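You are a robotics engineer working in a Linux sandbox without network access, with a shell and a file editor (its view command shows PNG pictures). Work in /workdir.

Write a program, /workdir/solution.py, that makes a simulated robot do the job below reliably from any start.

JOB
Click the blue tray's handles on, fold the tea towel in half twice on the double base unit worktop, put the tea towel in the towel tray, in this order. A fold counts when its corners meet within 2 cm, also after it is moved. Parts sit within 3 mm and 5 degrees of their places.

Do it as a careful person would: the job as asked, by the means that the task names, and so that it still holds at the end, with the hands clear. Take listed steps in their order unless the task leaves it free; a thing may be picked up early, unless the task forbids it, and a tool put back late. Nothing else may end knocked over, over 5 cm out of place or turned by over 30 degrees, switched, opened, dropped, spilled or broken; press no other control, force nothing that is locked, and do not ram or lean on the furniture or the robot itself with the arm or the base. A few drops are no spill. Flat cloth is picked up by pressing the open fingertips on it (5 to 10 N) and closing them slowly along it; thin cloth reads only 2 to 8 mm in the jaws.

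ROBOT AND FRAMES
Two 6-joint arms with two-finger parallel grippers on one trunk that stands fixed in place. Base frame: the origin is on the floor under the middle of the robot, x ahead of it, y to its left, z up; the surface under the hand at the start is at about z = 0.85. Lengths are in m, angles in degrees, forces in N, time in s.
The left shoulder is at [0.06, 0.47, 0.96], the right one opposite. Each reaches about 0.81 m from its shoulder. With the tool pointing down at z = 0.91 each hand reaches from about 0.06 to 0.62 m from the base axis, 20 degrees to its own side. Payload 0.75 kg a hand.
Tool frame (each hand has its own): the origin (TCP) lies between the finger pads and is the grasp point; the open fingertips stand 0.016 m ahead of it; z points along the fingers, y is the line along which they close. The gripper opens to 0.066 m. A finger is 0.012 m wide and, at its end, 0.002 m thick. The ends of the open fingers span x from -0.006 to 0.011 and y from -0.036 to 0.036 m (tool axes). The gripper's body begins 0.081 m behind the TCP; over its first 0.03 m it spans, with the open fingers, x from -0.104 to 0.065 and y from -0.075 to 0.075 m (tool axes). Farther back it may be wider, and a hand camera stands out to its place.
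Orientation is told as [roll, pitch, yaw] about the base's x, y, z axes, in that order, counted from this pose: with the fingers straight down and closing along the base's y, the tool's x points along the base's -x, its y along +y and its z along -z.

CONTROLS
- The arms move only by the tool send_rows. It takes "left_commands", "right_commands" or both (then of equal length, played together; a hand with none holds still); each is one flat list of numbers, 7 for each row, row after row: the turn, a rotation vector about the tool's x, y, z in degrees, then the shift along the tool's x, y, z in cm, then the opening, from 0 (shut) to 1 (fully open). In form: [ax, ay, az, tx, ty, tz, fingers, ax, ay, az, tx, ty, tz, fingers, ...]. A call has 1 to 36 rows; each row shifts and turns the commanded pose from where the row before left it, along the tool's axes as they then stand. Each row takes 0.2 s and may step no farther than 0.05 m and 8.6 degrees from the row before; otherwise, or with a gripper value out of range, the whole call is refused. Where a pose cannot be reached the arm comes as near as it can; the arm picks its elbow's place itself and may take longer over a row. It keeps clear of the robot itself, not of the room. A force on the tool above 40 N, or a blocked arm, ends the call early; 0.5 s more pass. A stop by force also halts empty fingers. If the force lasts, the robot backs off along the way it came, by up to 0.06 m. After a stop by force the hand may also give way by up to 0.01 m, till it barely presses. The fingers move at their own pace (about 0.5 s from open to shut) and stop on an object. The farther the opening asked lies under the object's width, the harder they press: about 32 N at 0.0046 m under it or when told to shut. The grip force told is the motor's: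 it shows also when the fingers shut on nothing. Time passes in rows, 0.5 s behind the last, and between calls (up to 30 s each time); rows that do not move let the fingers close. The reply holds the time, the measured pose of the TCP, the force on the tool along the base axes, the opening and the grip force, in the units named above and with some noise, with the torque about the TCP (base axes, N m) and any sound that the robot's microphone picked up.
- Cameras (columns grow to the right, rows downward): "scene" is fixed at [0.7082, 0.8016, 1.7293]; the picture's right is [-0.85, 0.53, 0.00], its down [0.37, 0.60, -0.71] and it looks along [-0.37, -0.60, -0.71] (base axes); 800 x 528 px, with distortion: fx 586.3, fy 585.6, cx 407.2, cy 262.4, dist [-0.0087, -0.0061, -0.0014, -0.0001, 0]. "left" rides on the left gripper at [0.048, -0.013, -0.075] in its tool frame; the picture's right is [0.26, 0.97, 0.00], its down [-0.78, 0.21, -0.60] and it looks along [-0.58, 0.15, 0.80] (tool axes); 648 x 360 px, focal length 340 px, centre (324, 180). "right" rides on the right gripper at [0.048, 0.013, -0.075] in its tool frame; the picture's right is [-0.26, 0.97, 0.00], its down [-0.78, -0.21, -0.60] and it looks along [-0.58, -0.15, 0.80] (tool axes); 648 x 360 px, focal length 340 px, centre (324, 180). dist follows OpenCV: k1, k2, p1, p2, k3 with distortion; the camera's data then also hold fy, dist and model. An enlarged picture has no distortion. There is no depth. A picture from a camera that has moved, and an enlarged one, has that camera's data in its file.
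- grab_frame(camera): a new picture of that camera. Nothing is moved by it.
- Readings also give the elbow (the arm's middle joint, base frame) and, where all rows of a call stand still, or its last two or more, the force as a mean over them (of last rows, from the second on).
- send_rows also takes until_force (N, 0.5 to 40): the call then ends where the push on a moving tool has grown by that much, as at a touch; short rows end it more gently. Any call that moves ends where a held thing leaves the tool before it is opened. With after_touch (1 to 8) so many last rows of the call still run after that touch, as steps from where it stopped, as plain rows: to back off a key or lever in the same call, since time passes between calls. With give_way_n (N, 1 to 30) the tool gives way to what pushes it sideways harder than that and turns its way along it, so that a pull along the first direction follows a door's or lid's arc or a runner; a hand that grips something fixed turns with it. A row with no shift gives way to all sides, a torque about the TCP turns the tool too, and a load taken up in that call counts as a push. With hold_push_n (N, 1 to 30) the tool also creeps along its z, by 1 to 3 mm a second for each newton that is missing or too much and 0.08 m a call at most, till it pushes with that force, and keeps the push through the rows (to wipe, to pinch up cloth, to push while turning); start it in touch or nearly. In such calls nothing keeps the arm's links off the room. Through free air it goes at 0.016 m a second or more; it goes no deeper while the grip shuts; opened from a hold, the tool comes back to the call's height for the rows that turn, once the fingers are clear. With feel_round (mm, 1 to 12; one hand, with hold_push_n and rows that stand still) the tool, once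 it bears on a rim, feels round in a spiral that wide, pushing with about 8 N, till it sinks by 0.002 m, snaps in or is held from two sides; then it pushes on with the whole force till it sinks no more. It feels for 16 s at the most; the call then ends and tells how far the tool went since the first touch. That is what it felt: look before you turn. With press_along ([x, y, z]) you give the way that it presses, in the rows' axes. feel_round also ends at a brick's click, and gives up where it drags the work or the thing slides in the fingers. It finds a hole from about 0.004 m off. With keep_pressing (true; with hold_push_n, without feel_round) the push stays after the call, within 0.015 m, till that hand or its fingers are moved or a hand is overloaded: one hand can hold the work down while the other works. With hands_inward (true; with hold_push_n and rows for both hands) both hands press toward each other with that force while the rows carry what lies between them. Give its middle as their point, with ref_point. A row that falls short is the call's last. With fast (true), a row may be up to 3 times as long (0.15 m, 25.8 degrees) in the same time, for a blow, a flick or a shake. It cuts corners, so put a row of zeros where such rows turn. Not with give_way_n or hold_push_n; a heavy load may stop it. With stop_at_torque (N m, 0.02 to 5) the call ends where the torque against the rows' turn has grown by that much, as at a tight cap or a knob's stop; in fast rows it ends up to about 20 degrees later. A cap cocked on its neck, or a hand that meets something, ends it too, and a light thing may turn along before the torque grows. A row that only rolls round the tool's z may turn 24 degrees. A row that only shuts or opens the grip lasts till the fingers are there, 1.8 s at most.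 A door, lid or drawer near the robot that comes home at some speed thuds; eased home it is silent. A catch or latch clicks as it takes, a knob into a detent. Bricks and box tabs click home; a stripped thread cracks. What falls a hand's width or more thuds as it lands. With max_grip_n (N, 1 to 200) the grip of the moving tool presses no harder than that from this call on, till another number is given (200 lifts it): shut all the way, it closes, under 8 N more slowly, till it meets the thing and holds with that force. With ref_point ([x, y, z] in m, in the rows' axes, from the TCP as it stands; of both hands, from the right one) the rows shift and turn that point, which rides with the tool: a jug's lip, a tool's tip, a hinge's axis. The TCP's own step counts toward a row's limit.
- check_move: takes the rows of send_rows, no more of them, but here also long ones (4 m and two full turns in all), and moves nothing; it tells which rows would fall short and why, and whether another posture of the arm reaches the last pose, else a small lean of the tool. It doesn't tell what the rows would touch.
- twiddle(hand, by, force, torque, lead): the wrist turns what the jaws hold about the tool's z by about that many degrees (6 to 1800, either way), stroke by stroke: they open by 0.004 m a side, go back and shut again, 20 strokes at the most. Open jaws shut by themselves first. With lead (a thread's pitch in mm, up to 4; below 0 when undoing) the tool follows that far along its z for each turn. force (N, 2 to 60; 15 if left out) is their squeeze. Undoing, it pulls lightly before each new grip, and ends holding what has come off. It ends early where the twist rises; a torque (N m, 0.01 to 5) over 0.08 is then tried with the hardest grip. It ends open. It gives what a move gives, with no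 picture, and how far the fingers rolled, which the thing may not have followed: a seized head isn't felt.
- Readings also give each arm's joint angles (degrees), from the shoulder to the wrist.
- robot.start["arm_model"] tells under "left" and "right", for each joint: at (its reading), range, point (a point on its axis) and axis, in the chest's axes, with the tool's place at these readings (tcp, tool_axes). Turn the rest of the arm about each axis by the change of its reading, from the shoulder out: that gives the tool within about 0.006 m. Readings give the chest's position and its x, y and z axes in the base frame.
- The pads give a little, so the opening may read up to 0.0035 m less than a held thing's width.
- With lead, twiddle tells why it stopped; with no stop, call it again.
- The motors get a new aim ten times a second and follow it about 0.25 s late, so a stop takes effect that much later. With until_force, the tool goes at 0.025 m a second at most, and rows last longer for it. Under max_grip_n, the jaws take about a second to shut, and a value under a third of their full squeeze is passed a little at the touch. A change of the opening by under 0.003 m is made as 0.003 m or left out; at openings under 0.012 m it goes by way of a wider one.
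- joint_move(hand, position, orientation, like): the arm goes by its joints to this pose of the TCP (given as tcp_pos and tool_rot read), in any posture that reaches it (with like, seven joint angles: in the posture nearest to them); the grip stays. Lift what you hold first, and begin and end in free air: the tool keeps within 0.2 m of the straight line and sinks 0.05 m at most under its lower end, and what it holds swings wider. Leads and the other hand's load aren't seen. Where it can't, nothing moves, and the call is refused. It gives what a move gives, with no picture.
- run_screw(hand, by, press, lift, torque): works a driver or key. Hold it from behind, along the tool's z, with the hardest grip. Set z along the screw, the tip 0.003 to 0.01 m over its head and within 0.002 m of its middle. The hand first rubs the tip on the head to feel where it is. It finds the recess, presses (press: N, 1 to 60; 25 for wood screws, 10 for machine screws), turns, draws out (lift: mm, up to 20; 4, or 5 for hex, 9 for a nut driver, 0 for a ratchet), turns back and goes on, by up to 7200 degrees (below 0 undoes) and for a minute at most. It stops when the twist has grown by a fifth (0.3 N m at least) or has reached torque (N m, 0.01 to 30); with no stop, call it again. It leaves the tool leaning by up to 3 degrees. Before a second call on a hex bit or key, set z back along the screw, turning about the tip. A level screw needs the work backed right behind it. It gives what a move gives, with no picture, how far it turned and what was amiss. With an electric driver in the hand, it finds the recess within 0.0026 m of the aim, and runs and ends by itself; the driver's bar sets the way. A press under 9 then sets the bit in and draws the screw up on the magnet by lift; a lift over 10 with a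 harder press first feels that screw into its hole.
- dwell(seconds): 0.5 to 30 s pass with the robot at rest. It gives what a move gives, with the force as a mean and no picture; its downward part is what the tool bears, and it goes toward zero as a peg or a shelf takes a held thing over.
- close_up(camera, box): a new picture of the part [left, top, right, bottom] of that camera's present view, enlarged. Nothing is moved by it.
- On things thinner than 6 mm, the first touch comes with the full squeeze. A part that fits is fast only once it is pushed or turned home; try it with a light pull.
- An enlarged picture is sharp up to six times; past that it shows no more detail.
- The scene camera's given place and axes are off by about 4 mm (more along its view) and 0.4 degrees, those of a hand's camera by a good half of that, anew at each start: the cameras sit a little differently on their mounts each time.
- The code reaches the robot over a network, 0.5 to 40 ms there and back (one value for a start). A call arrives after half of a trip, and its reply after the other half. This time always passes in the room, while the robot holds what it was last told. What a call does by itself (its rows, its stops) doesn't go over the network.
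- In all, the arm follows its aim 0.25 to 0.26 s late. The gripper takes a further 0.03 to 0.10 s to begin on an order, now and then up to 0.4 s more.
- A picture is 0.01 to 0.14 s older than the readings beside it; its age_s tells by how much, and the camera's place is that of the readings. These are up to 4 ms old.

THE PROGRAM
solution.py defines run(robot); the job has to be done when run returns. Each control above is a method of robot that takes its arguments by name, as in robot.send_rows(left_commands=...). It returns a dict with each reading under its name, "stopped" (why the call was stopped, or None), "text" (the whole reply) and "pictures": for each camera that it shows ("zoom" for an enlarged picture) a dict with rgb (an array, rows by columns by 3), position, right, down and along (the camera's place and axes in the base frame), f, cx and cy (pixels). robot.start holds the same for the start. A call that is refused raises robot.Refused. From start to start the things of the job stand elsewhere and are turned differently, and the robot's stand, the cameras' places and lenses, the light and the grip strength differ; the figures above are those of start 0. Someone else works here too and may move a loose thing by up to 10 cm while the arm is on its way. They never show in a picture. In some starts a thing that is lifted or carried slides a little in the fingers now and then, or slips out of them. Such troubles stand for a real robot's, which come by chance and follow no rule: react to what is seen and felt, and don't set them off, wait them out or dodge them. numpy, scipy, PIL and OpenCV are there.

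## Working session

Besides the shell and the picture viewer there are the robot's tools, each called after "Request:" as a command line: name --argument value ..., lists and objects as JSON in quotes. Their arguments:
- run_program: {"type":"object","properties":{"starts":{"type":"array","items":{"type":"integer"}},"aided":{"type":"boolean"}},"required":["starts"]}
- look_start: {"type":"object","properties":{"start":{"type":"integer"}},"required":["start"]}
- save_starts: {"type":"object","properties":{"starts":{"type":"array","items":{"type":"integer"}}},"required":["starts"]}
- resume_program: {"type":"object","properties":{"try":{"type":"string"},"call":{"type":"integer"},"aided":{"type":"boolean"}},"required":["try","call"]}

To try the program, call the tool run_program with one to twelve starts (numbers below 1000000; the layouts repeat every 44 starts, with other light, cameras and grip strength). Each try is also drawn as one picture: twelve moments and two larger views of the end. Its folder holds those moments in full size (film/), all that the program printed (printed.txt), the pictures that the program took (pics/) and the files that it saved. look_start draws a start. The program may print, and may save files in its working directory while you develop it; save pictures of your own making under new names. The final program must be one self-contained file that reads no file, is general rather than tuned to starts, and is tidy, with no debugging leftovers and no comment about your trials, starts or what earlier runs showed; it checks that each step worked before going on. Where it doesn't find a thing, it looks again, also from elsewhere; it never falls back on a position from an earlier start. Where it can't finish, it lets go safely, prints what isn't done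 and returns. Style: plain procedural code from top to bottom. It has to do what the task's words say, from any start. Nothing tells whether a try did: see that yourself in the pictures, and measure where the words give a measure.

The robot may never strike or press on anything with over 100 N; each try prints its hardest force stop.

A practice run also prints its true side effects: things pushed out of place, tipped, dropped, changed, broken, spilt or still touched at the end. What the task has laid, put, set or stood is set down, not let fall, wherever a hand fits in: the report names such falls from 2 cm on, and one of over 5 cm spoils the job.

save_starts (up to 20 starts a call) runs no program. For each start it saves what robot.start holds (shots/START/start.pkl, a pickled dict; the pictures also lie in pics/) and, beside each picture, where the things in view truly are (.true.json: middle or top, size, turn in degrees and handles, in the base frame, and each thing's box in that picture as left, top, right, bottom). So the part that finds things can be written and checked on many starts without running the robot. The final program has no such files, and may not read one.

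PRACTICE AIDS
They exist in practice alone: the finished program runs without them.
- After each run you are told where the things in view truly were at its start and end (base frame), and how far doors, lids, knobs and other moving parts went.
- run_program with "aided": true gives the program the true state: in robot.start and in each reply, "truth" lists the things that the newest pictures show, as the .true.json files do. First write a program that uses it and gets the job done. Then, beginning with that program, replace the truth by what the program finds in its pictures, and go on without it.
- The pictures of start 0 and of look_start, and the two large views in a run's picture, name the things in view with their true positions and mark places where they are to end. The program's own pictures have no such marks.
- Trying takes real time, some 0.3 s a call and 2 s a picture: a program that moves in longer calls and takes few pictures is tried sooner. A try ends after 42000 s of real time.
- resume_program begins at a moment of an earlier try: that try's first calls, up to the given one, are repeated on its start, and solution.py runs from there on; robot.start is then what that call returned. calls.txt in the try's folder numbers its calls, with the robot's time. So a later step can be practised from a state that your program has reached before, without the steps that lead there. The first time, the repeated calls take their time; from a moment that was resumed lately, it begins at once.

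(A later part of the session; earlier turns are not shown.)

```bash
cd /workdir && ls && wc -l src/*.py && cat mk.sh && cat src/a_arm.py
```

```text
cal1.py
cal2.py
cal3.pkl
cal3.py
cal4.py
cal5.py
clr.py
dev.py
dry.py
dry2.py
exp.py
exp016.py
exp2.py
exph.py
f-01_start.jpg
fing.py
fr.py
fr2.py
fr3.py
head.py
ik.py
kp.py
lay.py
lg.sh
lib0.py
lib1.py
lib2.py
mk.sh
mkres.sh
mont.py
ov1.py
pics
pj.py
pp.txt
rect.py
res3.py
runs
see2.py
shots
sing.py
solution.py
src
src_021
src_022
src_024
start0
stiff.py
summ.py
t_cal.py
t_e2.py
t_e3.py
t_edge.py
t_find.py
t_find2.py
t_h.py
t_h2.py
t_l2.py
t_land.py
t_park.py
t_tab.py
tab.py
tmpl.py
tmpl2.py
tmpl3.py
v
vis.py
  266 src/a_arm.py
  220 src/b_see.py
  249 src/bb_find.py
  428 src/c_fold.py
   91 src/y_run.py
   54 src/z_dev.py
 1308 total
#!/bin/bash
cd /workdir; cat src/a_arm.py src/b_see.py src/bb_find.py src/c_fold.py $(ls src/[d-x]_*.py 2>/dev/null) src/z_dev.py ${1:-src/y_run.py} > solution.py
import re

import cv2
import numpy as np
from scipy.interpolate import CubicSpline
from scipy.ndimage import map_coordinates
from scipy.optimize import least_squares
from scipy.spatial.transform import Rotation as Rot

HANDS = ('left', 'right')
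SIDE = {'left': 1, 'right': -1}
TOP = 0.85
X, Y, UP = np.eye(3)
DOWN = np.diag([-1., 1., -1.])
TIP = np.array([0.004, 0., 0.0155])
FINGER_EDGE = 0.0085
JAW = 0.066
SHOULDER = {'left': np.array([0.06, 0.47, 0.96]), 'right': np.array([0.06, -0.47, 0.96])}
REACH = 0.575
MOVING = [0, 1, 3, 4, 5, 6]
STIFF = np.array([200., 330., 250., 60., 80., 20.])
FRICTION = np.radians([0.18, 0.42, 0.38, 0.18, 0.22, 0.28])
# How far the joints' zeros, the arm's foot and the tool may be from what the readings assume.
DOUBT = np.r_[np.radians([1, 0.8, 0.8, 2.2, 1.5, 2]), 0.012, 0.012, 0.003, 0.001, 0.001, 0.004, 0.005, 0.005, 0.005]

state, aim, wanted, opening, drag, droop, flaws, mount = {}, {}, {}, {}, {}, {}, {}, {}
heard = []


# ---------------------------------------------------------------- geometry

def turn(axis, degrees):
    return Rot.from_rotvec(np.asarray(axis, float) * np.radians(degrees)).as_matrix()


def angle(A, B):
    return np.degrees(Rot.from_matrix(A.T @ B).magnitude())


def unit(v):
    v = v * [1, 1, 0]
    return v / np.linalg.norm(v)


def flat(p):
    return np.r_[p[:2], TOP]


def heading(v):
    return np.degrees(np.arctan2(v[1], v[0]))


def way(degrees):
    return turn(UP, degrees)[:, 0]


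def wrap(degrees, period=360):
    return (degrees + period / 2) % period - period / 2


def lean(yaw, tilt):
    """Tool axes with level jaws, the fingers tilted from straight down toward the heading yaw."""
    return turn(UP, yaw) @ turn(Y, -tilt) @ DOWN


def twist(start, end):
    return np.r_[end[0] - start[0], Rot.from_matrix(end[1] @ start[1].T).as_rotvec()]


def twisted(start, by):
    return start[0] + by[:3], Rot.from_rotvec(by[3:]).as_matrix() @ start[1]


def within(frame, inner):
    return frame[0] + frame[1] @ inner[0], frame[1] @ inner[1]


def relative(frame, outer):
    return frame[1].T @ (outer[0] - frame[0]), frame[1].T @ outer[1]


def inverse(frame):
    return relative(frame, (np.zeros(3), np.eye(3)))


def at_tip(point, R):
    return np.asarray(point, float) - R @ TIP, R


# ---------------------------------------------------------------- arms

def begin(robot):
    state.update(robot.start)
    for hand in HANDS:
        drag[hand], droop[hand], flaws[hand] = np.zeros(6), np.zeros(6), np.zeros(len(DOUBT))
        aim[hand] = wanted[hand] = reading(hand)
        opening[hand] = min(1., width(hand) / JAW + 0.01)
        mount[hand] = relative(reading(hand), eye(state['pictures'][hand]))


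def width(hand):
    return state[hand + '_grip_width']


def joints(hand):
    return np.array(state[hand + '_joint angles'], float)


def reading(hand):
    return np.array(state[hand + '_tcp_pos']), Rot.from_euler('xyz', state[hand + '_tool_rot'], degrees=True).as_matrix() @ DOWN


def forward(hand, q):
    """The tool's pose as it would be read at these joint angles, and the Jacobian."""
    model = state['arm_model'][hand]
    R, t, axes = np.eye(3), np.zeros(3), []
    for a, p, q0, qi in zip(np.array(model['axis']), np.array(model['point']), model['at'], q):
        if a.any():
            a = a / np.linalg.norm(a)
            axes.append((R @ a, R @ p + t))
            Ri = turn(a, qi - q0)
            t, R = t + R @ (p - Ri @ p), R @ Ri
    P = R @ model['tcp'] + t
    J = np.array([np.r_[np.cross(a, P - p), a] for a, p in axes]).T
    return (P + state['chest position'], R @ np.array(model['tool_axes']).T), J


def effects(read, J):
    """How each of the arm's flaws shifts and turns the tool."""
    return np.hstack([J, np.eye(6, 3), np.kron(np.eye(2), read[1])])


def pose(hand):
    """Where the tool truly is."""
    return twisted(reading(hand), effects(*forward(hand, joints(hand))) @ flaws[hand])


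def tip(hand):
    p, R = pose(hand)
    return p + R @ TIP


def reaching(hand, point, R):
    """The pose with the fingertips at the point, leaning outward as far as the arm's length asks."""
    shoulder = SHOULDER[hand] + flaws[hand][6:9]
    axis = unit(np.cross(point - shoulder, UP))
    leaning = Rot.from_rotvec(np.outer(np.radians(np.arange(0, 60, 0.25)), axis)).as_matrix() @ R
    fits = np.linalg.norm(point - (0.216 + flaws[hand][11]) * leaning[:, :, 2] - shoulder, axis=1) < REACH
    return at_tip(point, leaning[fits.argmax() if fits.any() else -1])


def follow(hand, q, goal):
    """The joint angles near q that truly put the tool at the goal, with the pose read there and the Jacobian."""
    q, weight = q.copy(), np.array([1, 1, 1, 0.2, 0.2, 0.2])
    for _ in range(30):
        read, J = forward(hand, q)
        miss, A = twist(twisted(read, effects(read, J) @ flaws[hand]), goal) * weight, J * weight[:, None]
        if np.linalg.norm(miss) < 3e-5:
            break
        step = np.linalg.solve(A.T @ A + 1e-4 * np.eye(6), A.T @ miss)
        q[MOVING] += np.degrees(step * min(1, 0.3 / np.abs(step).max()))
    return q, read, J


def pressed(hand, goal, force):
    """The goal that makes the soft arm press with this force."""
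    J = forward(hand, joints(hand))[1]
    return twisted(goal, (J / STIFF) @ J[:3].T @ force)


def send(robot, aims, **options):
    """aims: for each hand one (place, axes, opening) a row. Gives the rows left behind one that fell short, else None."""
    count = max(len(path) for path in aims.values())
    for first in range(0, count, 36):
        rows = {}
        for hand, path in aims.items():
            rows[hand + '_commands'] = numbers = []
            for i in range(first, min(count, first + 36)):
                p, R, g = path[min(i, len(path) - 1)]
                shift, spin = relative(aim[hand], (p, R))
                numbers += [float(v) for v in np.r_[Rot.from_matrix(spin).as_rotvec(degrees=True), shift * 100, g]]
                aim[hand], opening[hand] = (p, R), g
        state.update(robot.send_rows(**rows, **options))
        heard.extend(re.findall(r'heard: (.*)', state['text']))
        if 'heard' in state['text']: log('   SOUND', extra())  #DEV
        short = re.search(r'out of reach.*?row (\d+)', state['text'])
        if short or state['stopped']:
            log('   STOP', state['stopped'], '|', extra())  #DEV
            for hand in aims:
                aim[hand] = reading(hand)
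            return count - first - int(short.group(1)) if short else 0
    return None


def rows_for(start, end, step, swing):
    return int(np.ceil(max(np.linalg.norm(end[0] - start[0]) / step, angle(start[1], end[1]) / swing, 1) - 1e-6))


def between(start, end, count):
    by = twist(start, end)
    return [(*twisted(start, by * s), start[2] + (end[2] - start[2]) * s) for s in np.arange(1, count + 1) / count]


def led(hand, path, start):
    """The aims that take the hand along the path, leading by the joints' friction and the arm's droop."""
    q, last, aims = follow(hand, joints(hand), start)[0], aim[hand], []
    for p, R, g in path:
        before = q
        q, read, J = follow(hand, q, (p, R))
        drag[hand] = np.clip(drag[hand] + (q - before)[MOVING] / 0.1, -1, 1)
        ahead = twisted(read, droop[hand] + J @ (FRICTION * drag[hand]))
        aims += between((*last, g), (*ahead, g), rows_for(last, ahead, 0.049, 8.5))
        last = ahead
    return aims


def play(robot, paths, touching=False, **options):
    """Take the hands along their paths, going on past rows that fall short. Tells whether they got to the end."""
    for _ in range(5):
        left = send(robot, {hand: led(hand, path, wanted[hand] if touching else pose(hand)) for hand, path in paths.items()}, **options)
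        for hand, path in paths.items():
            wanted[hand] = path[-1][:2] if left is None else pose(hand)
            if left is None and not touching:
                droop[hand] = twist(reading(hand), aim[hand]) - forward(hand, joints(hand))[1] @ (FRICTION * drag[hand])
        if not left:
            return left is None
        paths = {hand: path[-left:] for hand, path in paths.items()}
    return False


def move(robot, *legs, step=0.036, **options):
    """Each leg gives, by hand, (place, axes) or (place, axes, opening); the hands go together."""
    hands = [hand for hand in HANDS if any(hand in leg for leg in legs)]
    paths = {hand: [(*wanted[hand], opening[hand])] for hand in hands}
    for leg in legs:
        ends = {hand: (*leg[hand], paths[hand][-1][2])[:3] if hand in leg else paths[hand][-1] for hand in hands}
        count = max(rows_for(paths[hand][-1], ends[hand], step, 6.8) for hand in hands)
        for hand in hands:
            paths[hand] += between(paths[hand][-1], ends[hand], count)
    return play(robot, {hand: path[1:] for hand, path in paths.items()}, **options)


def jaws(robot, hands, gap, rows=3, **options):
    send(robot, {hand: [(*aim[hand], gap / JAW)] * rows for hand in hands}, **options)


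def shifted(hands, by):
    return {hand: reaching(hand, wanted[hand][0] + wanted[hand][1] @ TIP + by, wanted[hand][1]) for hand in hands}


def park(robot):
    """Raise both hands and draw them back out of the scene camera's view of the work."""
    high = {hand: reaching(hand, np.r_[tip(hand)[:2], max(tip(hand)[2], TOP + 0.17)], wanted[hand][1]) for hand in HANDS}
    move(robot, high, {'left': at_tip([0.2, 0.27, 1.08], lean(-50, 0)), 'right': at_tip([0.2, -0.65, 1.06], lean(-50, 0))})


def let_go(robot):
    """Set down on the worktop whatever the hands hold, and take them away."""
    for hand in HANDS:
        aim[hand], wanted[hand] = reading(hand), pose(hand)
    holding = [hand for hand in HANDS if opening[hand] < 0.1 and width(hand) > 0.0006]
    if holding:
        move(robot, shifted(holding, max(0, 0.34 - tip(holding[0])[0]) * (X + 0.3 * UP)))
        move(robot, shifted(holding, (TOP + 0.012 - tip(holding[0])[2]) * UP), until_force=8)
        jaws(robot, holding, 0.03)
    park(robot)
```

```bash
cd /workdir && cat src/b_see.py
```

```text
# ---------------------------------------------------------------- pictures

def eye(picture):
    return np.array(picture['position']), Rot.from_matrix(np.transpose([picture['right'], picture['down'], picture['along']])).as_matrix()


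def project(picture, points, camera):
    d = (np.asarray(points) - camera[0]) @ camera[1]
    return d[..., :2] / np.maximum(d[..., 2:], 1e-3) * picture['f'] + [picture['cx'] - 0.5, picture['cy'] - 0.5]


def rays(picture, pixels):
    return np.c_[(pixels + 0.5 - [picture['cx'], picture['cy']]) / picture['f'], np.ones(len(pixels))]


def hand_view(robot, hand):
    reply = robot.grab_frame(camera=hand)
    keep(TAG[0], reply, hand)  #DEV
    return reply['pictures'][hand], within(pose(hand), mount[hand])


def scene_view(robot, middle, radius):
    """An enlarged picture of what lies within the radius."""
    whole = robot.start['pictures']['scene']
    height, breadth = whole['rgb'].shape[:2]
    ring = project(whole, [flat(middle) + radius * way(a) + z * UP for a in range(0, 360, 30) for z in (0, 0.04)], eye(whole))
    box = np.clip([ring.min(0), ring.max(0)], [[0, 0], [40, 40]], [[breadth - 40, height - 40], [breadth, height]])
    reply = robot.close_up(camera='scene', box=[int(v) for v in box.ravel()])
    keep(TAG[0], reply, 'zoom')  #DEV
    return reply['pictures']['zoom'], eye(reply['pictures']['zoom'])


def view_from_above(robot, hand, middle):
    yaw = heading(middle - SHOULDER[hand])
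    move(robot, {hand: reaching(hand, flat(middle) - 0.17 * way(yaw) + 0.21 * UP, lean(yaw, -12))})
    return hand_view(robot, hand)


def colours(picture):
    """How blue each pixel is beside the picture's white, and how light."""
    rgb = cv2.GaussianBlur(picture['rgb'].astype(np.float32), (0, 0), 0.8)
    blue, light = (rgb[..., 2] - rgb[..., 0]) / (rgb[..., 2] + rgb[..., 0] + 30), rgb.max(2)
    pale = (light > 60) & (np.abs(blue) < 0.15)
    return blue - (np.median(blue[pale]) if pale.any() else 0), light


def finger_mount(hand, pictures):
    """The hand camera's pose on the tool, corrected by where it sees the open fingertips."""
    light = cv2.GaussianBlur(np.max([picture['rgb'].max(2) for picture in pictures], 0), (0, 0), 0.7)
    (place, axes), ends, seen = mount[hand], [], []
    for y, pointing in ((-SIDE[hand] * JAW / 2, [SIDE[hand], -1]), (SIDE[hand] * JAW / 2, [-0.2 * SIDE[hand], -1])):
        ends.append([FINGER_EDGE, y, TIP[2]])
        left, top = np.int32(project(pictures[0], ends[-1], mount[hand])) - 45
        window = light[top:top + 90, left:left + 90]
        dark = np.argwhere(window <= np.mean(np.percentile(window, [5, 60])))[:, ::-1]
        seen.append(dark[np.argsort(dark @ pointing)[-2:]].mean(0) + [left, top])
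    fit = least_squares(lambda shift: np.r_[(project(pictures[0], ends, (place + shift / 1000, axes)) - seen).ravel(), shift / 4], np.zeros(3))
    return (place + fit.x / 1000, axes) if fit.cost < 25 else (place, axes)


# ---------------------------------------------------------------- seeing the towel
# A layer is the pose of the towel's flat cut, mirrored where the cloth is folded over.
# In the cut, x runs from the near to the far edge and y from the right to the left edge.

NEAR_LEFT, NEAR_RIGHT, FAR_RIGHT, FAR_LEFT = CORNERS = np.array([[-0.15, 0.19], [-0.15, -0.1735], [0.15, -0.19], [0.15, 0.1735]])
BOWS = CubicSpline(np.linspace(0, 1, 11), np.transpose([
    [0, 0, 11, 21, 18, 14, 14, 13, 3, -4, 0], [0, 8, 11, 12, 19, 22, 14, 3, 1, 4, 0],
    [0, -7, -12, -12, -10, -10, -14, -18, -16, -9, 0], [0, 1, 3, -1, -8, -14, -12, -6, -1, 0, 0]]) / 1000)
STRIPES = [(u - 0.0152, u + 0.0152, 0, 1) for u in (0.087, 0.147, 0.856, 0.916)] + [(0, 1, v - 0.0075, v + 0.0075) for v in (0.093, 0.911)]
GRAIN, SPAN = 0.0005, 0.3
PLY = 0.002


def cloth(u, v):
    """The cut's point at u (0 left to 1 right) and v (0 near to 1 far)."""
    u, v = np.broadcast_arrays(u, v)
    plain = np.stack([(1 - u) * (1 - v), u * (1 - v), u * v, (1 - u) * v], -1) @ CORNERS
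    return plain + np.stack([(1 - v) * BOWS(u)[..., 0] + v * BOWS(u)[..., 1], (1 - u) * BOWS(v)[..., 2] + u * BOWS(v)[..., 3]], -1)


def border(u0, u1, v0, v1):
    u, v = np.linspace(u0, u1, 40), np.linspace(v0, v1, 40)
    return np.vstack([cloth(u, v0), cloth(u1, v), cloth(u[::-1], v1), cloth(u0, v[::-1])])


def stripe_map():
    """For each spot of the cut its distance from the blue stripes, below 0 within them."""
    size = int(2 * SPAN / GRAIN)
    blue = np.zeros((size, size), np.uint8)
    for stripe in STRIPES:
        cv2.fillPoly(blue, [np.int32(np.round((border(*stripe)[:, ::-1] + SPAN) / GRAIN * 16))], 1, shift=4)
    signed = cv2.distanceTransform(1 - blue, cv2.DIST_L2, 5) - cv2.distanceTransform(blue, cv2.DIST_L2, 5)
    return cv2.GaussianBlur(signed, (0, 0), 1) * GRAIN


PATTERN = stripe_map()


def off_stripes(spots, order=1):
    return map_coordinates(PATTERN, np.moveaxis((spots + SPAN) / GRAIN, -1, 0), order=order, mode='nearest')


def on(layer, spots):
    """Where spots of the cut lie in the room."""
    return layer[0] + np.asarray(spots) @ layer[1][:, :2].T


def spot_of(layer, point):
    return (point - layer[0]) @ layer[1][:, :2]


def stripe_marks(picture):
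    """Pixels within blue, pixels that are pale, and pixels on a border of blue to pale."""
    blue, light = colours(picture)
    is_blue = np.uint8((blue > 0.13) & (light > 30))
    pale = np.uint8((blue < 0.07) & (light > 48))
    ring = np.ones((3, 3), np.uint8)
    rim = (is_blue > cv2.erode(is_blue, ring)) & (cv2.dilate(pale, ring, iterations=3) > 0) & (cv2.dilate(np.uint8(light < 40), ring, iterations=2) == 0)
    rows, columns = np.nonzero(rim)
    slope = np.stack(np.gradient(blue)[::-1], -1)[rows, columns]
    steep = np.maximum(np.linalg.norm(slope, axis=1), 0.02)
    edge = np.c_[columns, rows] - slope / steep[:, None] * np.clip((blue[rows, columns] - 0.16) / steep, -1, 1)[:, None]
    return np.argwhere(is_blue)[:, ::-1], np.argwhere(pale[::2, ::2])[:, ::-1] * 2, edge


def match_stripes(picture, camera, layer, pivot, shown, spread):
    """Shift and turn the camera about the pivot, by about the spread, till the stripes fit the layer.

    shown tells which spots of the cut to go by. Gives the camera's pose and the share of the stripes' borders that fits."""
    riding = relative((pivot, np.eye(3)), camera)

    def moved(change):
        return within(twisted((pivot, np.eye(3)), change * spread), riding)

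    def spots(directions, change):
        p, R = relative(layer, moved(change))
        d = directions @ R.T
        return p[:2] + d[:, :2] * (p[2] / np.maximum(-d[:, 2], 0.02))[:, None]

    def pick(pixels, change, margin, count):
        directions = rays(picture, pixels)
        at = spots(directions, change)
        directions = directions[shown(at) & (np.abs(at) < CORNERS.max(0) + 0.025 + margin).all(1)]
        return directions[::len(directions) // count + 1]

    blue, pale, edge = stripe_marks(picture)
    wide = 2.5 * spread[0]
    blue, pale = pick(blue, np.zeros(6), wide / 2, 400), pick(pale, np.zeros(6), wide / 2, 700)
    if len(blue) < 30 or len(pale) < 30:
        return camera, 0.
    grid = np.linspace(-2.5, 2.5, 2 * int(wide / 0.004) + 3)
    shifts = np.stack(np.meshgrid(grid, grid), -1).reshape(-1, 2)
    slid = (shifts * spread[:2] @ layer[1][:2, :2])[:, None]
    guesses = []
    for rise in (-1.4, -0.7, 0, 0.7, 1.4) if spread[2] > 0.0025 else (0,):
        for spin in np.linspace(-2, 2, 2 * int(spread[5] / 0.02) + 3):
            change = np.array([0, 0, rise, 0, 0, spin])
            cost = np.clip(off_stripes(spots(blue, change) + slid, 0) / 0.006, 0, 1).mean(1)
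            cost += 3 * np.clip(-off_stripes(spots(pale, change) + slid, 0) / 0.003, 0, 1).mean(1)
            cost += 0.01 * ((shifts ** 2).sum(1) + change @ change)
            guesses.append((cost.min(), np.r_[shifts[cost.argmin()], change[2:]]))
    best = (-np.inf, camera, 0.)
    for _, change in sorted(guesses, key=lambda guess: guess[0])[:3]:
        for tolerance in (4, 2, 1):
            marks = pick(edge, change, 0, 700)
            if len(marks) < 40:
                break
            blur = 0.0008 + 2 * np.linalg.norm(spots(marks + [0, 1 / picture['f'], 0], change) - spots(marks, change), axis=1)

            def misfit(change):
                miss = off_stripes(spots(marks, change)) / blur / tolerance
                return np.r_[np.sign(miss) * np.sqrt(np.log1p(miss ** 2) * 100 / len(marks)), change]

            change = least_squares(misfit, change, max_nfev=25).x
        else:
            share = np.mean(np.abs(off_stripes(spots(marks, change))) < 1.5 * blur)
            merit = share - 0.01 * change @ change - 3 * np.mean(off_stripes(spots(pale, change)) < -0.002)
            best = max(best, (merit, moved(change), share), key=lambda fit: fit[0])
    return best[1:]


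def locate(view, layer, focus, shown, shift, spin, height=0.):
    """The layer, moved to where the view shows its stripes, and the share of them that fits."""
    picture, camera = view
    spread = np.array([shift, shift, height + 1e-5, 8 * height + 1e-5, 8 * height + 1e-5, np.radians(spin)])
    fitted, share = match_stripes(picture, camera, layer, on(layer, focus), shown, spread)
    seen = within(camera, relative(fitted, layer))
    axes = turn(UP, heading(seen[1][:, 0]) - heading(layer[1][:, 0])) @ layer[1]
    dev_draw(picture, fitted, layer, shown, share)  #DEV
    return (on(seen, focus) - axes[:, :2] @ focus, axes), share


def around(focus, radius):
    return lambda spots: np.linalg.norm(spots - focus, axis=1) < radius


def everywhere(spots):
    return np.ones(len(spots), bool)


def near_half(spots):
    return spots[:, 0] < -0.02


def far_part(spots):
    return spots[:, 0] > -0.05


def left_end(spots):
    return around(NEAR_LEFT, 0.11)(spots) & near_half(spots)


def right_end(spots):
    return (spots[:, 1] < -0.06) & near_half(spots)


def top_quarter(spots):
    return (spots[:, 0] > 0.02) & (spots[:, 1] < -0.03)
```

```bash
cd /workdir && cat src/bb_find.py
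```

```text
# ---------------------------------------------------------------- finding things
# A thing's shape is a list of convex parts, each given by its corners; its origin is the middle of its foot.

def block(xs, ys, zs):
    return np.array([[x, y, z] for x in xs for y in ys for z in zs])


def tray_shape():
    corners = [[i * (0.1062 + 0.0115 * np.cos(t)), j * (0.0935 + 0.0115 * np.sin(t)), z]
               for i in (1, -1) for j in (1, -1) for t in np.linspace(0, np.pi / 2, 4) for z in (0.001, 0.0396)]
    ledge = block([0.1157, 0.1377], [-0.03, 0.03], [0.0285, LEDGE])
    tongue = np.vstack([block([0.1252, 0.1308], [-0.02, 0.02], [LEDGE, 0.049]), block([0.1267, 0.1293], [-0.0185, 0.0185], [TONGUE_TOP])])
    return [np.array(corners)] + [part * [side, 1, 1] for side in (1, -1) for part in (ledge, tongue)]


def handle_shape():
    bend = [(0.0117 + 0.0093 * np.cos(t), 0.0329 + 0.0093 * np.sin(t), t) for t in np.linspace(0, np.pi / 2, 3)]
    half = [(0.021, 0.016, 0)] + bend
    t = np.linspace(0, 2 * np.pi, 12, endpoint=False)
    rings = [[0, y, z] + 0.0046 * np.c_[np.sin(t), np.cos(t) * np.cos(a), np.cos(t) * np.sin(a)]
             for y, z, a in half + [(-y, z, np.pi - a) for y, z, a in half[::-1]]]
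    return [block([-0.01, 0.01], [-0.0265, 0.0265], [0, 0.016])] + [np.vstack(pair) for pair in zip(rings, rings[1:])]


def stripe_pieces():
    pieces = []
    for u0, u1, v0, v1 in STRIPES:
        u, v = (np.linspace(a, b, 11 if b - a == 1 else 2) for a, b in ((u0, u1), (v0, v1)))
        pieces += [cloth(*np.meshgrid(u[i:i + 2], v[j:j + 2])).reshape(4, 2) for i in range(len(u) - 1) for j in range(len(v) - 1)]
    return pieces


FLOOR, LEDGE, TONGUE_TOP, TONGUE_OUT = 0.004, 0.04, 0.052, 0.128
TRAY, HANDLE = tray_shape(), handle_shape()
CELL = 0.002
FINGER_ROW = 85


def shadow(points, place):
    """The spots of the worktop that the points hide from a camera at the place."""
    return place[:2] + (points - place)[:, :2] * (place[2] - TOP) / np.maximum(place[2] - points[:, 2:], 0.005)


def placed(shape, frame):
    return [frame[0] + part @ frame[1].T for part in shape]


def from_above(view, values, middle, radius):
    """The picture's values on a grid of the worktop: rows go along x, columns along y."""
    steps = np.arange(-round(radius / CELL), round(radius / CELL) + 1) * CELL
    pixels = project(view[0], flat(middle) + np.stack(np.meshgrid(steps, steps, [0], indexing='ij'), -1)[:, :, 0], view[1])
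    return cv2.remap(np.float32(values), np.float32(pixels), None, cv2.INTER_LINEAR)


def drawn(view, parts, middle, radius):
    """The cells of such a grid that the parts cover."""
    half = round(radius / CELL)
    cover = np.zeros((2 * half + 1,) * 2, np.float32)
    for part in parts:
        cells = (shadow(part, view[1][0]) - middle[:2])[:, ::-1] / CELL + half
        cv2.fillConvexPoly(cover, cv2.convexHull(np.int32(cells * 16)), 1, shift=4)
    return cover


def search(view, evidence, shape, size, middle, yaws):
    """The pose at which the shape covers the most evidence."""
    found = []
    for yaw in yaws:
        cover = drawn(view, placed(shape, (middle, turn(UP, yaw))), middle, size)
        score = cv2.filter2D(evidence, -1, cover, borderType=cv2.BORDER_CONSTANT)
        cell = np.array(np.unravel_index(score.argmax(), score.shape))
        found.append((score.max(), (middle + np.r_[cell - len(score) // 2, 0] * CELL, turn(UP, yaw))))
    return max(found, key=lambda one: one[0])[1]


def outline(shape, frame, place, step):
    """Points of the shape's outline as seen from the place, and the way that it runs at each, in the shape's axes."""
    hulls, points, runs, owners = [], [], [], []
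    for owner, part in enumerate(shape):
        spots = np.float32(shadow(frame[0] + part @ frame[1].T, place))
        order = cv2.convexHull(spots, returnPoints=False)[:, 0]
        hulls.append(spots[order])
        for a, b in zip(part[order], np.roll(part[order], -1, 0)):
            count = round(np.linalg.norm(b - a) / step)
            points += [a + (b - a) * (i + 0.5) / count for i in range(count)]
            runs += [b - a] * count
            owners += [owner] * count
    points, runs = np.array(points), np.array(runs)
    spots, free = shadow(frame[0] + points @ frame[1].T, place), np.ones(len(points), bool)
    for owner, hull in enumerate(hulls):
        side, off = np.roll(hull, -1, 0) - hull, spots[:, None] - hull
        free &= ((side[:, 0] * off[..., 1] - side[:, 1] * off[..., 0]).min(1) <= 0) | (np.array(owners) == owner)
    return points[free], runs[free]


def evened(picture):
    """The picture's colours, scaled so that the deep blue in it is of a set lightness."""
    rgb = cv2.GaussianBlur(np.float32(picture['rgb']), (0, 0), 0.7)
    deep = rgb[..., 2][rgb[..., 2] > 2 * rgb[..., 0] + 12]
    return rgb * 130 / np.median(deep) if len(deep) > 500 else rgb


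def borders(rgb, pixels, normals, reach, blue_inside):
    """How far along each outward normal the nearest border between deep blue and grey lies, or nan."""
    steps = np.arange(-reach - 3, reach + 3.1, 0.5)
    lines = cv2.remap(rgb, np.float32(pixels[:, None] + steps[:, None] * normals[:, None]), None, cv2.INTER_LINEAR, borderMode=cv2.BORDER_REPLICATE)
    blue = (lines[..., 2] - lines[..., 0]) / (lines[..., 2] + lines[..., 0] + 25)
    inner, outer = np.s_[:, :-12], np.s_[:, 12:]
    deep, grey = (inner, outer) if blue_inside else (outer, inner)
    change = np.linalg.norm(lines[:, 2:] - lines[:, :-2], axis=2)
    before, here, after = change[:, 4:-6], change[:, 5:-5], change[:, 6:-4]
    no_finger = (lines.max(2)[grey] > 45) | (pixels[:, 1:] < FINGER_ROW)
    fits = (blue[deep] > 0.25) & (blue[deep] - blue[grey] > 0.14) & no_finger & (here >= before) & (here > after) & (here > 5)
    merit = fits * np.sqrt(here) * np.exp(-0.5 * (steps[6:-6] / reach) ** 2)
    offsets = steps[6:-6] + 0.25 * (before - after) / np.minimum(before - 2 * here + after, -1e-6)
    return np.where(fits.any(1), offsets[np.arange(len(pixels)), merit.argmax(1)], np.nan)


def fit_outline(view, shape, frame, spread, pivot=np.zeros(3)):
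    """Shift and turn the frame about its pivot, by about the spread, till the shape's outline fits the picture.

    Gives the frame and the share of the outline in view that fits."""
    picture, camera = view
    rgb = evened(picture)
    scale = picture['f'] / np.linalg.norm(frame[0] + frame[1] @ pivot - camera[0])

    def moved(change):
        R = Rot.from_rotvec(change[3:] * spread[3:]).as_matrix()
        return within(frame, (change[:3] * spread[:3] + pivot - R @ pivot, R))

    def seen(points, change):
        return project(picture, placed([points], moved(change))[0], camera)

    change = np.zeros(6)
    for reach in np.geomspace(max(4, 2.5 * spread[:3].max() * scale), 3, 6).round():
        points, runs = outline(shape, moved(change), camera[0], 0.003 if shape is TRAY else 0.0015)
        pixels = seen(points, change)
        inside = ((pixels > 4) & (pixels < np.array(rgb.shape[1::-1]) - 5)).all(1)
        if shape is TRAY:
            inside &= points[:, 2] > 0.025  # lower down, the steel mirrors the blue
        if inside.sum() < 15:
            return frame, 0.
        points, pixels = points[inside], pixels[inside]
        normals = (seen(points + 0.01 * runs[inside], change) - pixels)[:, ::-1] * [-1, 1]
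        normals /= np.linalg.norm(normals, axis=1, keepdims=True) + 1e-12
        offsets = borders(rgb, pixels, normals, reach, shape is TRAY)
        found = np.isfinite(offsets)

        def off(change):
            return (((seen(points, change) - pixels) * normals).sum(1) - offsets)[found]

        def misfit(change):
            miss = off(change) / max(0.7, reach / 5)
            return np.r_[np.sign(miss) * np.sqrt(np.log1p(miss ** 2) * 0.5), change]

        change = least_squares(misfit, change, max_nfev=15).x
    dev_outline(view, shape, moved(change), (pixels + offsets[:, None] * normals)[found], np.sum(np.abs(off(change)) < 1.5) / len(points))  #DEV
    return moved(change), np.sum(np.abs(off(change)) < 1.5) / len(points)


def spread_of(shift, spin, height=1e-6, tilt=1e-4):
    return np.r_[shift, shift, height, np.radians([tilt, tilt, spin])]


def blue_or_grey(view, middle, radius):
    """From above: 1 where the picture is deep blue, -1 where it is grey, 0 where it is too dark to tell."""
    blue, light = colours(view[0])
    return from_above(view, np.clip((blue - 0.24) / 0.08, -1, 1) * (light > 25), middle, radius)


def spot_layer(view, layer, focus, shown):
    """A rough place for the shown part of the layer, searched for in a wide ring about its last place."""
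    blue, light = colours(view[0])
    middle = on(layer, focus)
    stripes = from_above(view, np.clip(blue, 0, 0.3) * (light > 30), middle, 0.42)
    stripes = cv2.morphologyEx(stripes, cv2.MORPH_TOPHAT, np.ones((9, 9)))
    shape = [on(layer, piece) - middle for piece in stripe_pieces() if shown(piece).all()]
    found = search(view, stripes - cv2.GaussianBlur(stripes, (0, 0), 6), shape, 0.25, middle, range(-45, 46, 3))
    return within(found, (layer[0] - middle, layer[1]))


def find_layer(robot, layer, focus, shown, radius):
    """The layer as it lies now and the view that shows it, or two Nones.

    It is looked for where it is expected, then all around, then with the hand cameras."""
    middle = on(layer, focus)
    for look in ('here', 'around') + HANDS:
        guess = layer
        if look != 'here':
            view = scene_view(robot, middle, 0.42) if look == 'around' else view_from_above(robot, look, middle)
            guess = spot_layer(view, layer, focus, shown)
        if look in HANDS:
            park(robot)
        else:
            view = scene_view(robot, on(guess, focus), radius)
        seen, share = locate(view, guess, focus, shown, 0.01, 4)
        log('   find', look, round(share, 2))  #DEV
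        if share > 0.65:
            return seen, view
    return None, None


def still_there(robot, layer, focus, shown):
    seen, share = locate(scene_view(robot, on(layer, focus), 0.25), layer, focus, shown, 0.004, 1.5)
    log('   still', round(share, 2), mm(on(seen, focus) - on(layer, focus)))  #DEV
    return share > 0.5 and np.linalg.norm(on(seen, focus) - on(layer, focus)) < 0.008


def tray_in(robot, view=None):
    """The tray as this view or else the scene camera shows it, and the view; or two Nones."""
    middle, radius = np.array([0.42, -0.3, TOP]), 0.38
    wide = view or scene_view(robot, middle, radius)
    place, axes = search(wide, blue_or_grey(wide, middle, radius), TRAY, 0.22, middle, range(0, 180, 4))
    view = view or scene_view(robot, place, 0.2)
    guesses = [(place + shift * unit(place - view[1][0]), turn(UP, spin) @ axes) for spin in (0, 90) for shift in (0, 0.015, 0.03)]
    tray, share = max((fit_outline(view, TRAY, guess, spread_of(0.006, 3)) for guess in guesses), key=lambda fit: fit[1])
    log('   tray', round(share, 2))  #DEV
    return (tray, view) if share > 0.4 else (None, None)


def find_tray(robot):
    tray, view = tray_in(robot)
    for y in (-0.25, -0.45):
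        if tray is None:
            tray, view = tray_in(robot, view_from_above(robot, 'right', np.array([0.44, y, TOP])))
    return tray, view


def seats(tray):
    return [within(tray, (np.array([side * TONGUE_OUT, 0, LEDGE]), np.eye(3))) for side in (1, -1)]


def loose_handle(view, tray):
    """A handle that stands in the tray, or None."""
    def cover(shape, frame):
        return drawn(view, placed(shape, frame), tray[0], 0.22)

    inside = cover([block([-0.112, 0.112], [-0.099, 0.099], [LEDGE])], tray) > sum(cover(HANDLE, seat) for seat in seats(tray))
    light = from_above(view, evened(view[0]).max(2), tray[0], 0.22) > 85
    evidence = np.float32(np.where(inside, np.minimum(-blue_or_grey(view, tray[0], 0.22), light), -0.5))
    for _ in range(3):
        handle, share = fit_outline(view, HANDLE, search(view, evidence, HANDLE, 0.08, tray[0] + FLOOR * UP, range(0, 180, 6)), spread_of(0.003, 5))
        log('   handle', round(share, 2))  #DEV
        if share > 0.45:
            return handle
        evidence[cover(HANDLE, handle) > 0] = -1
    return None
```

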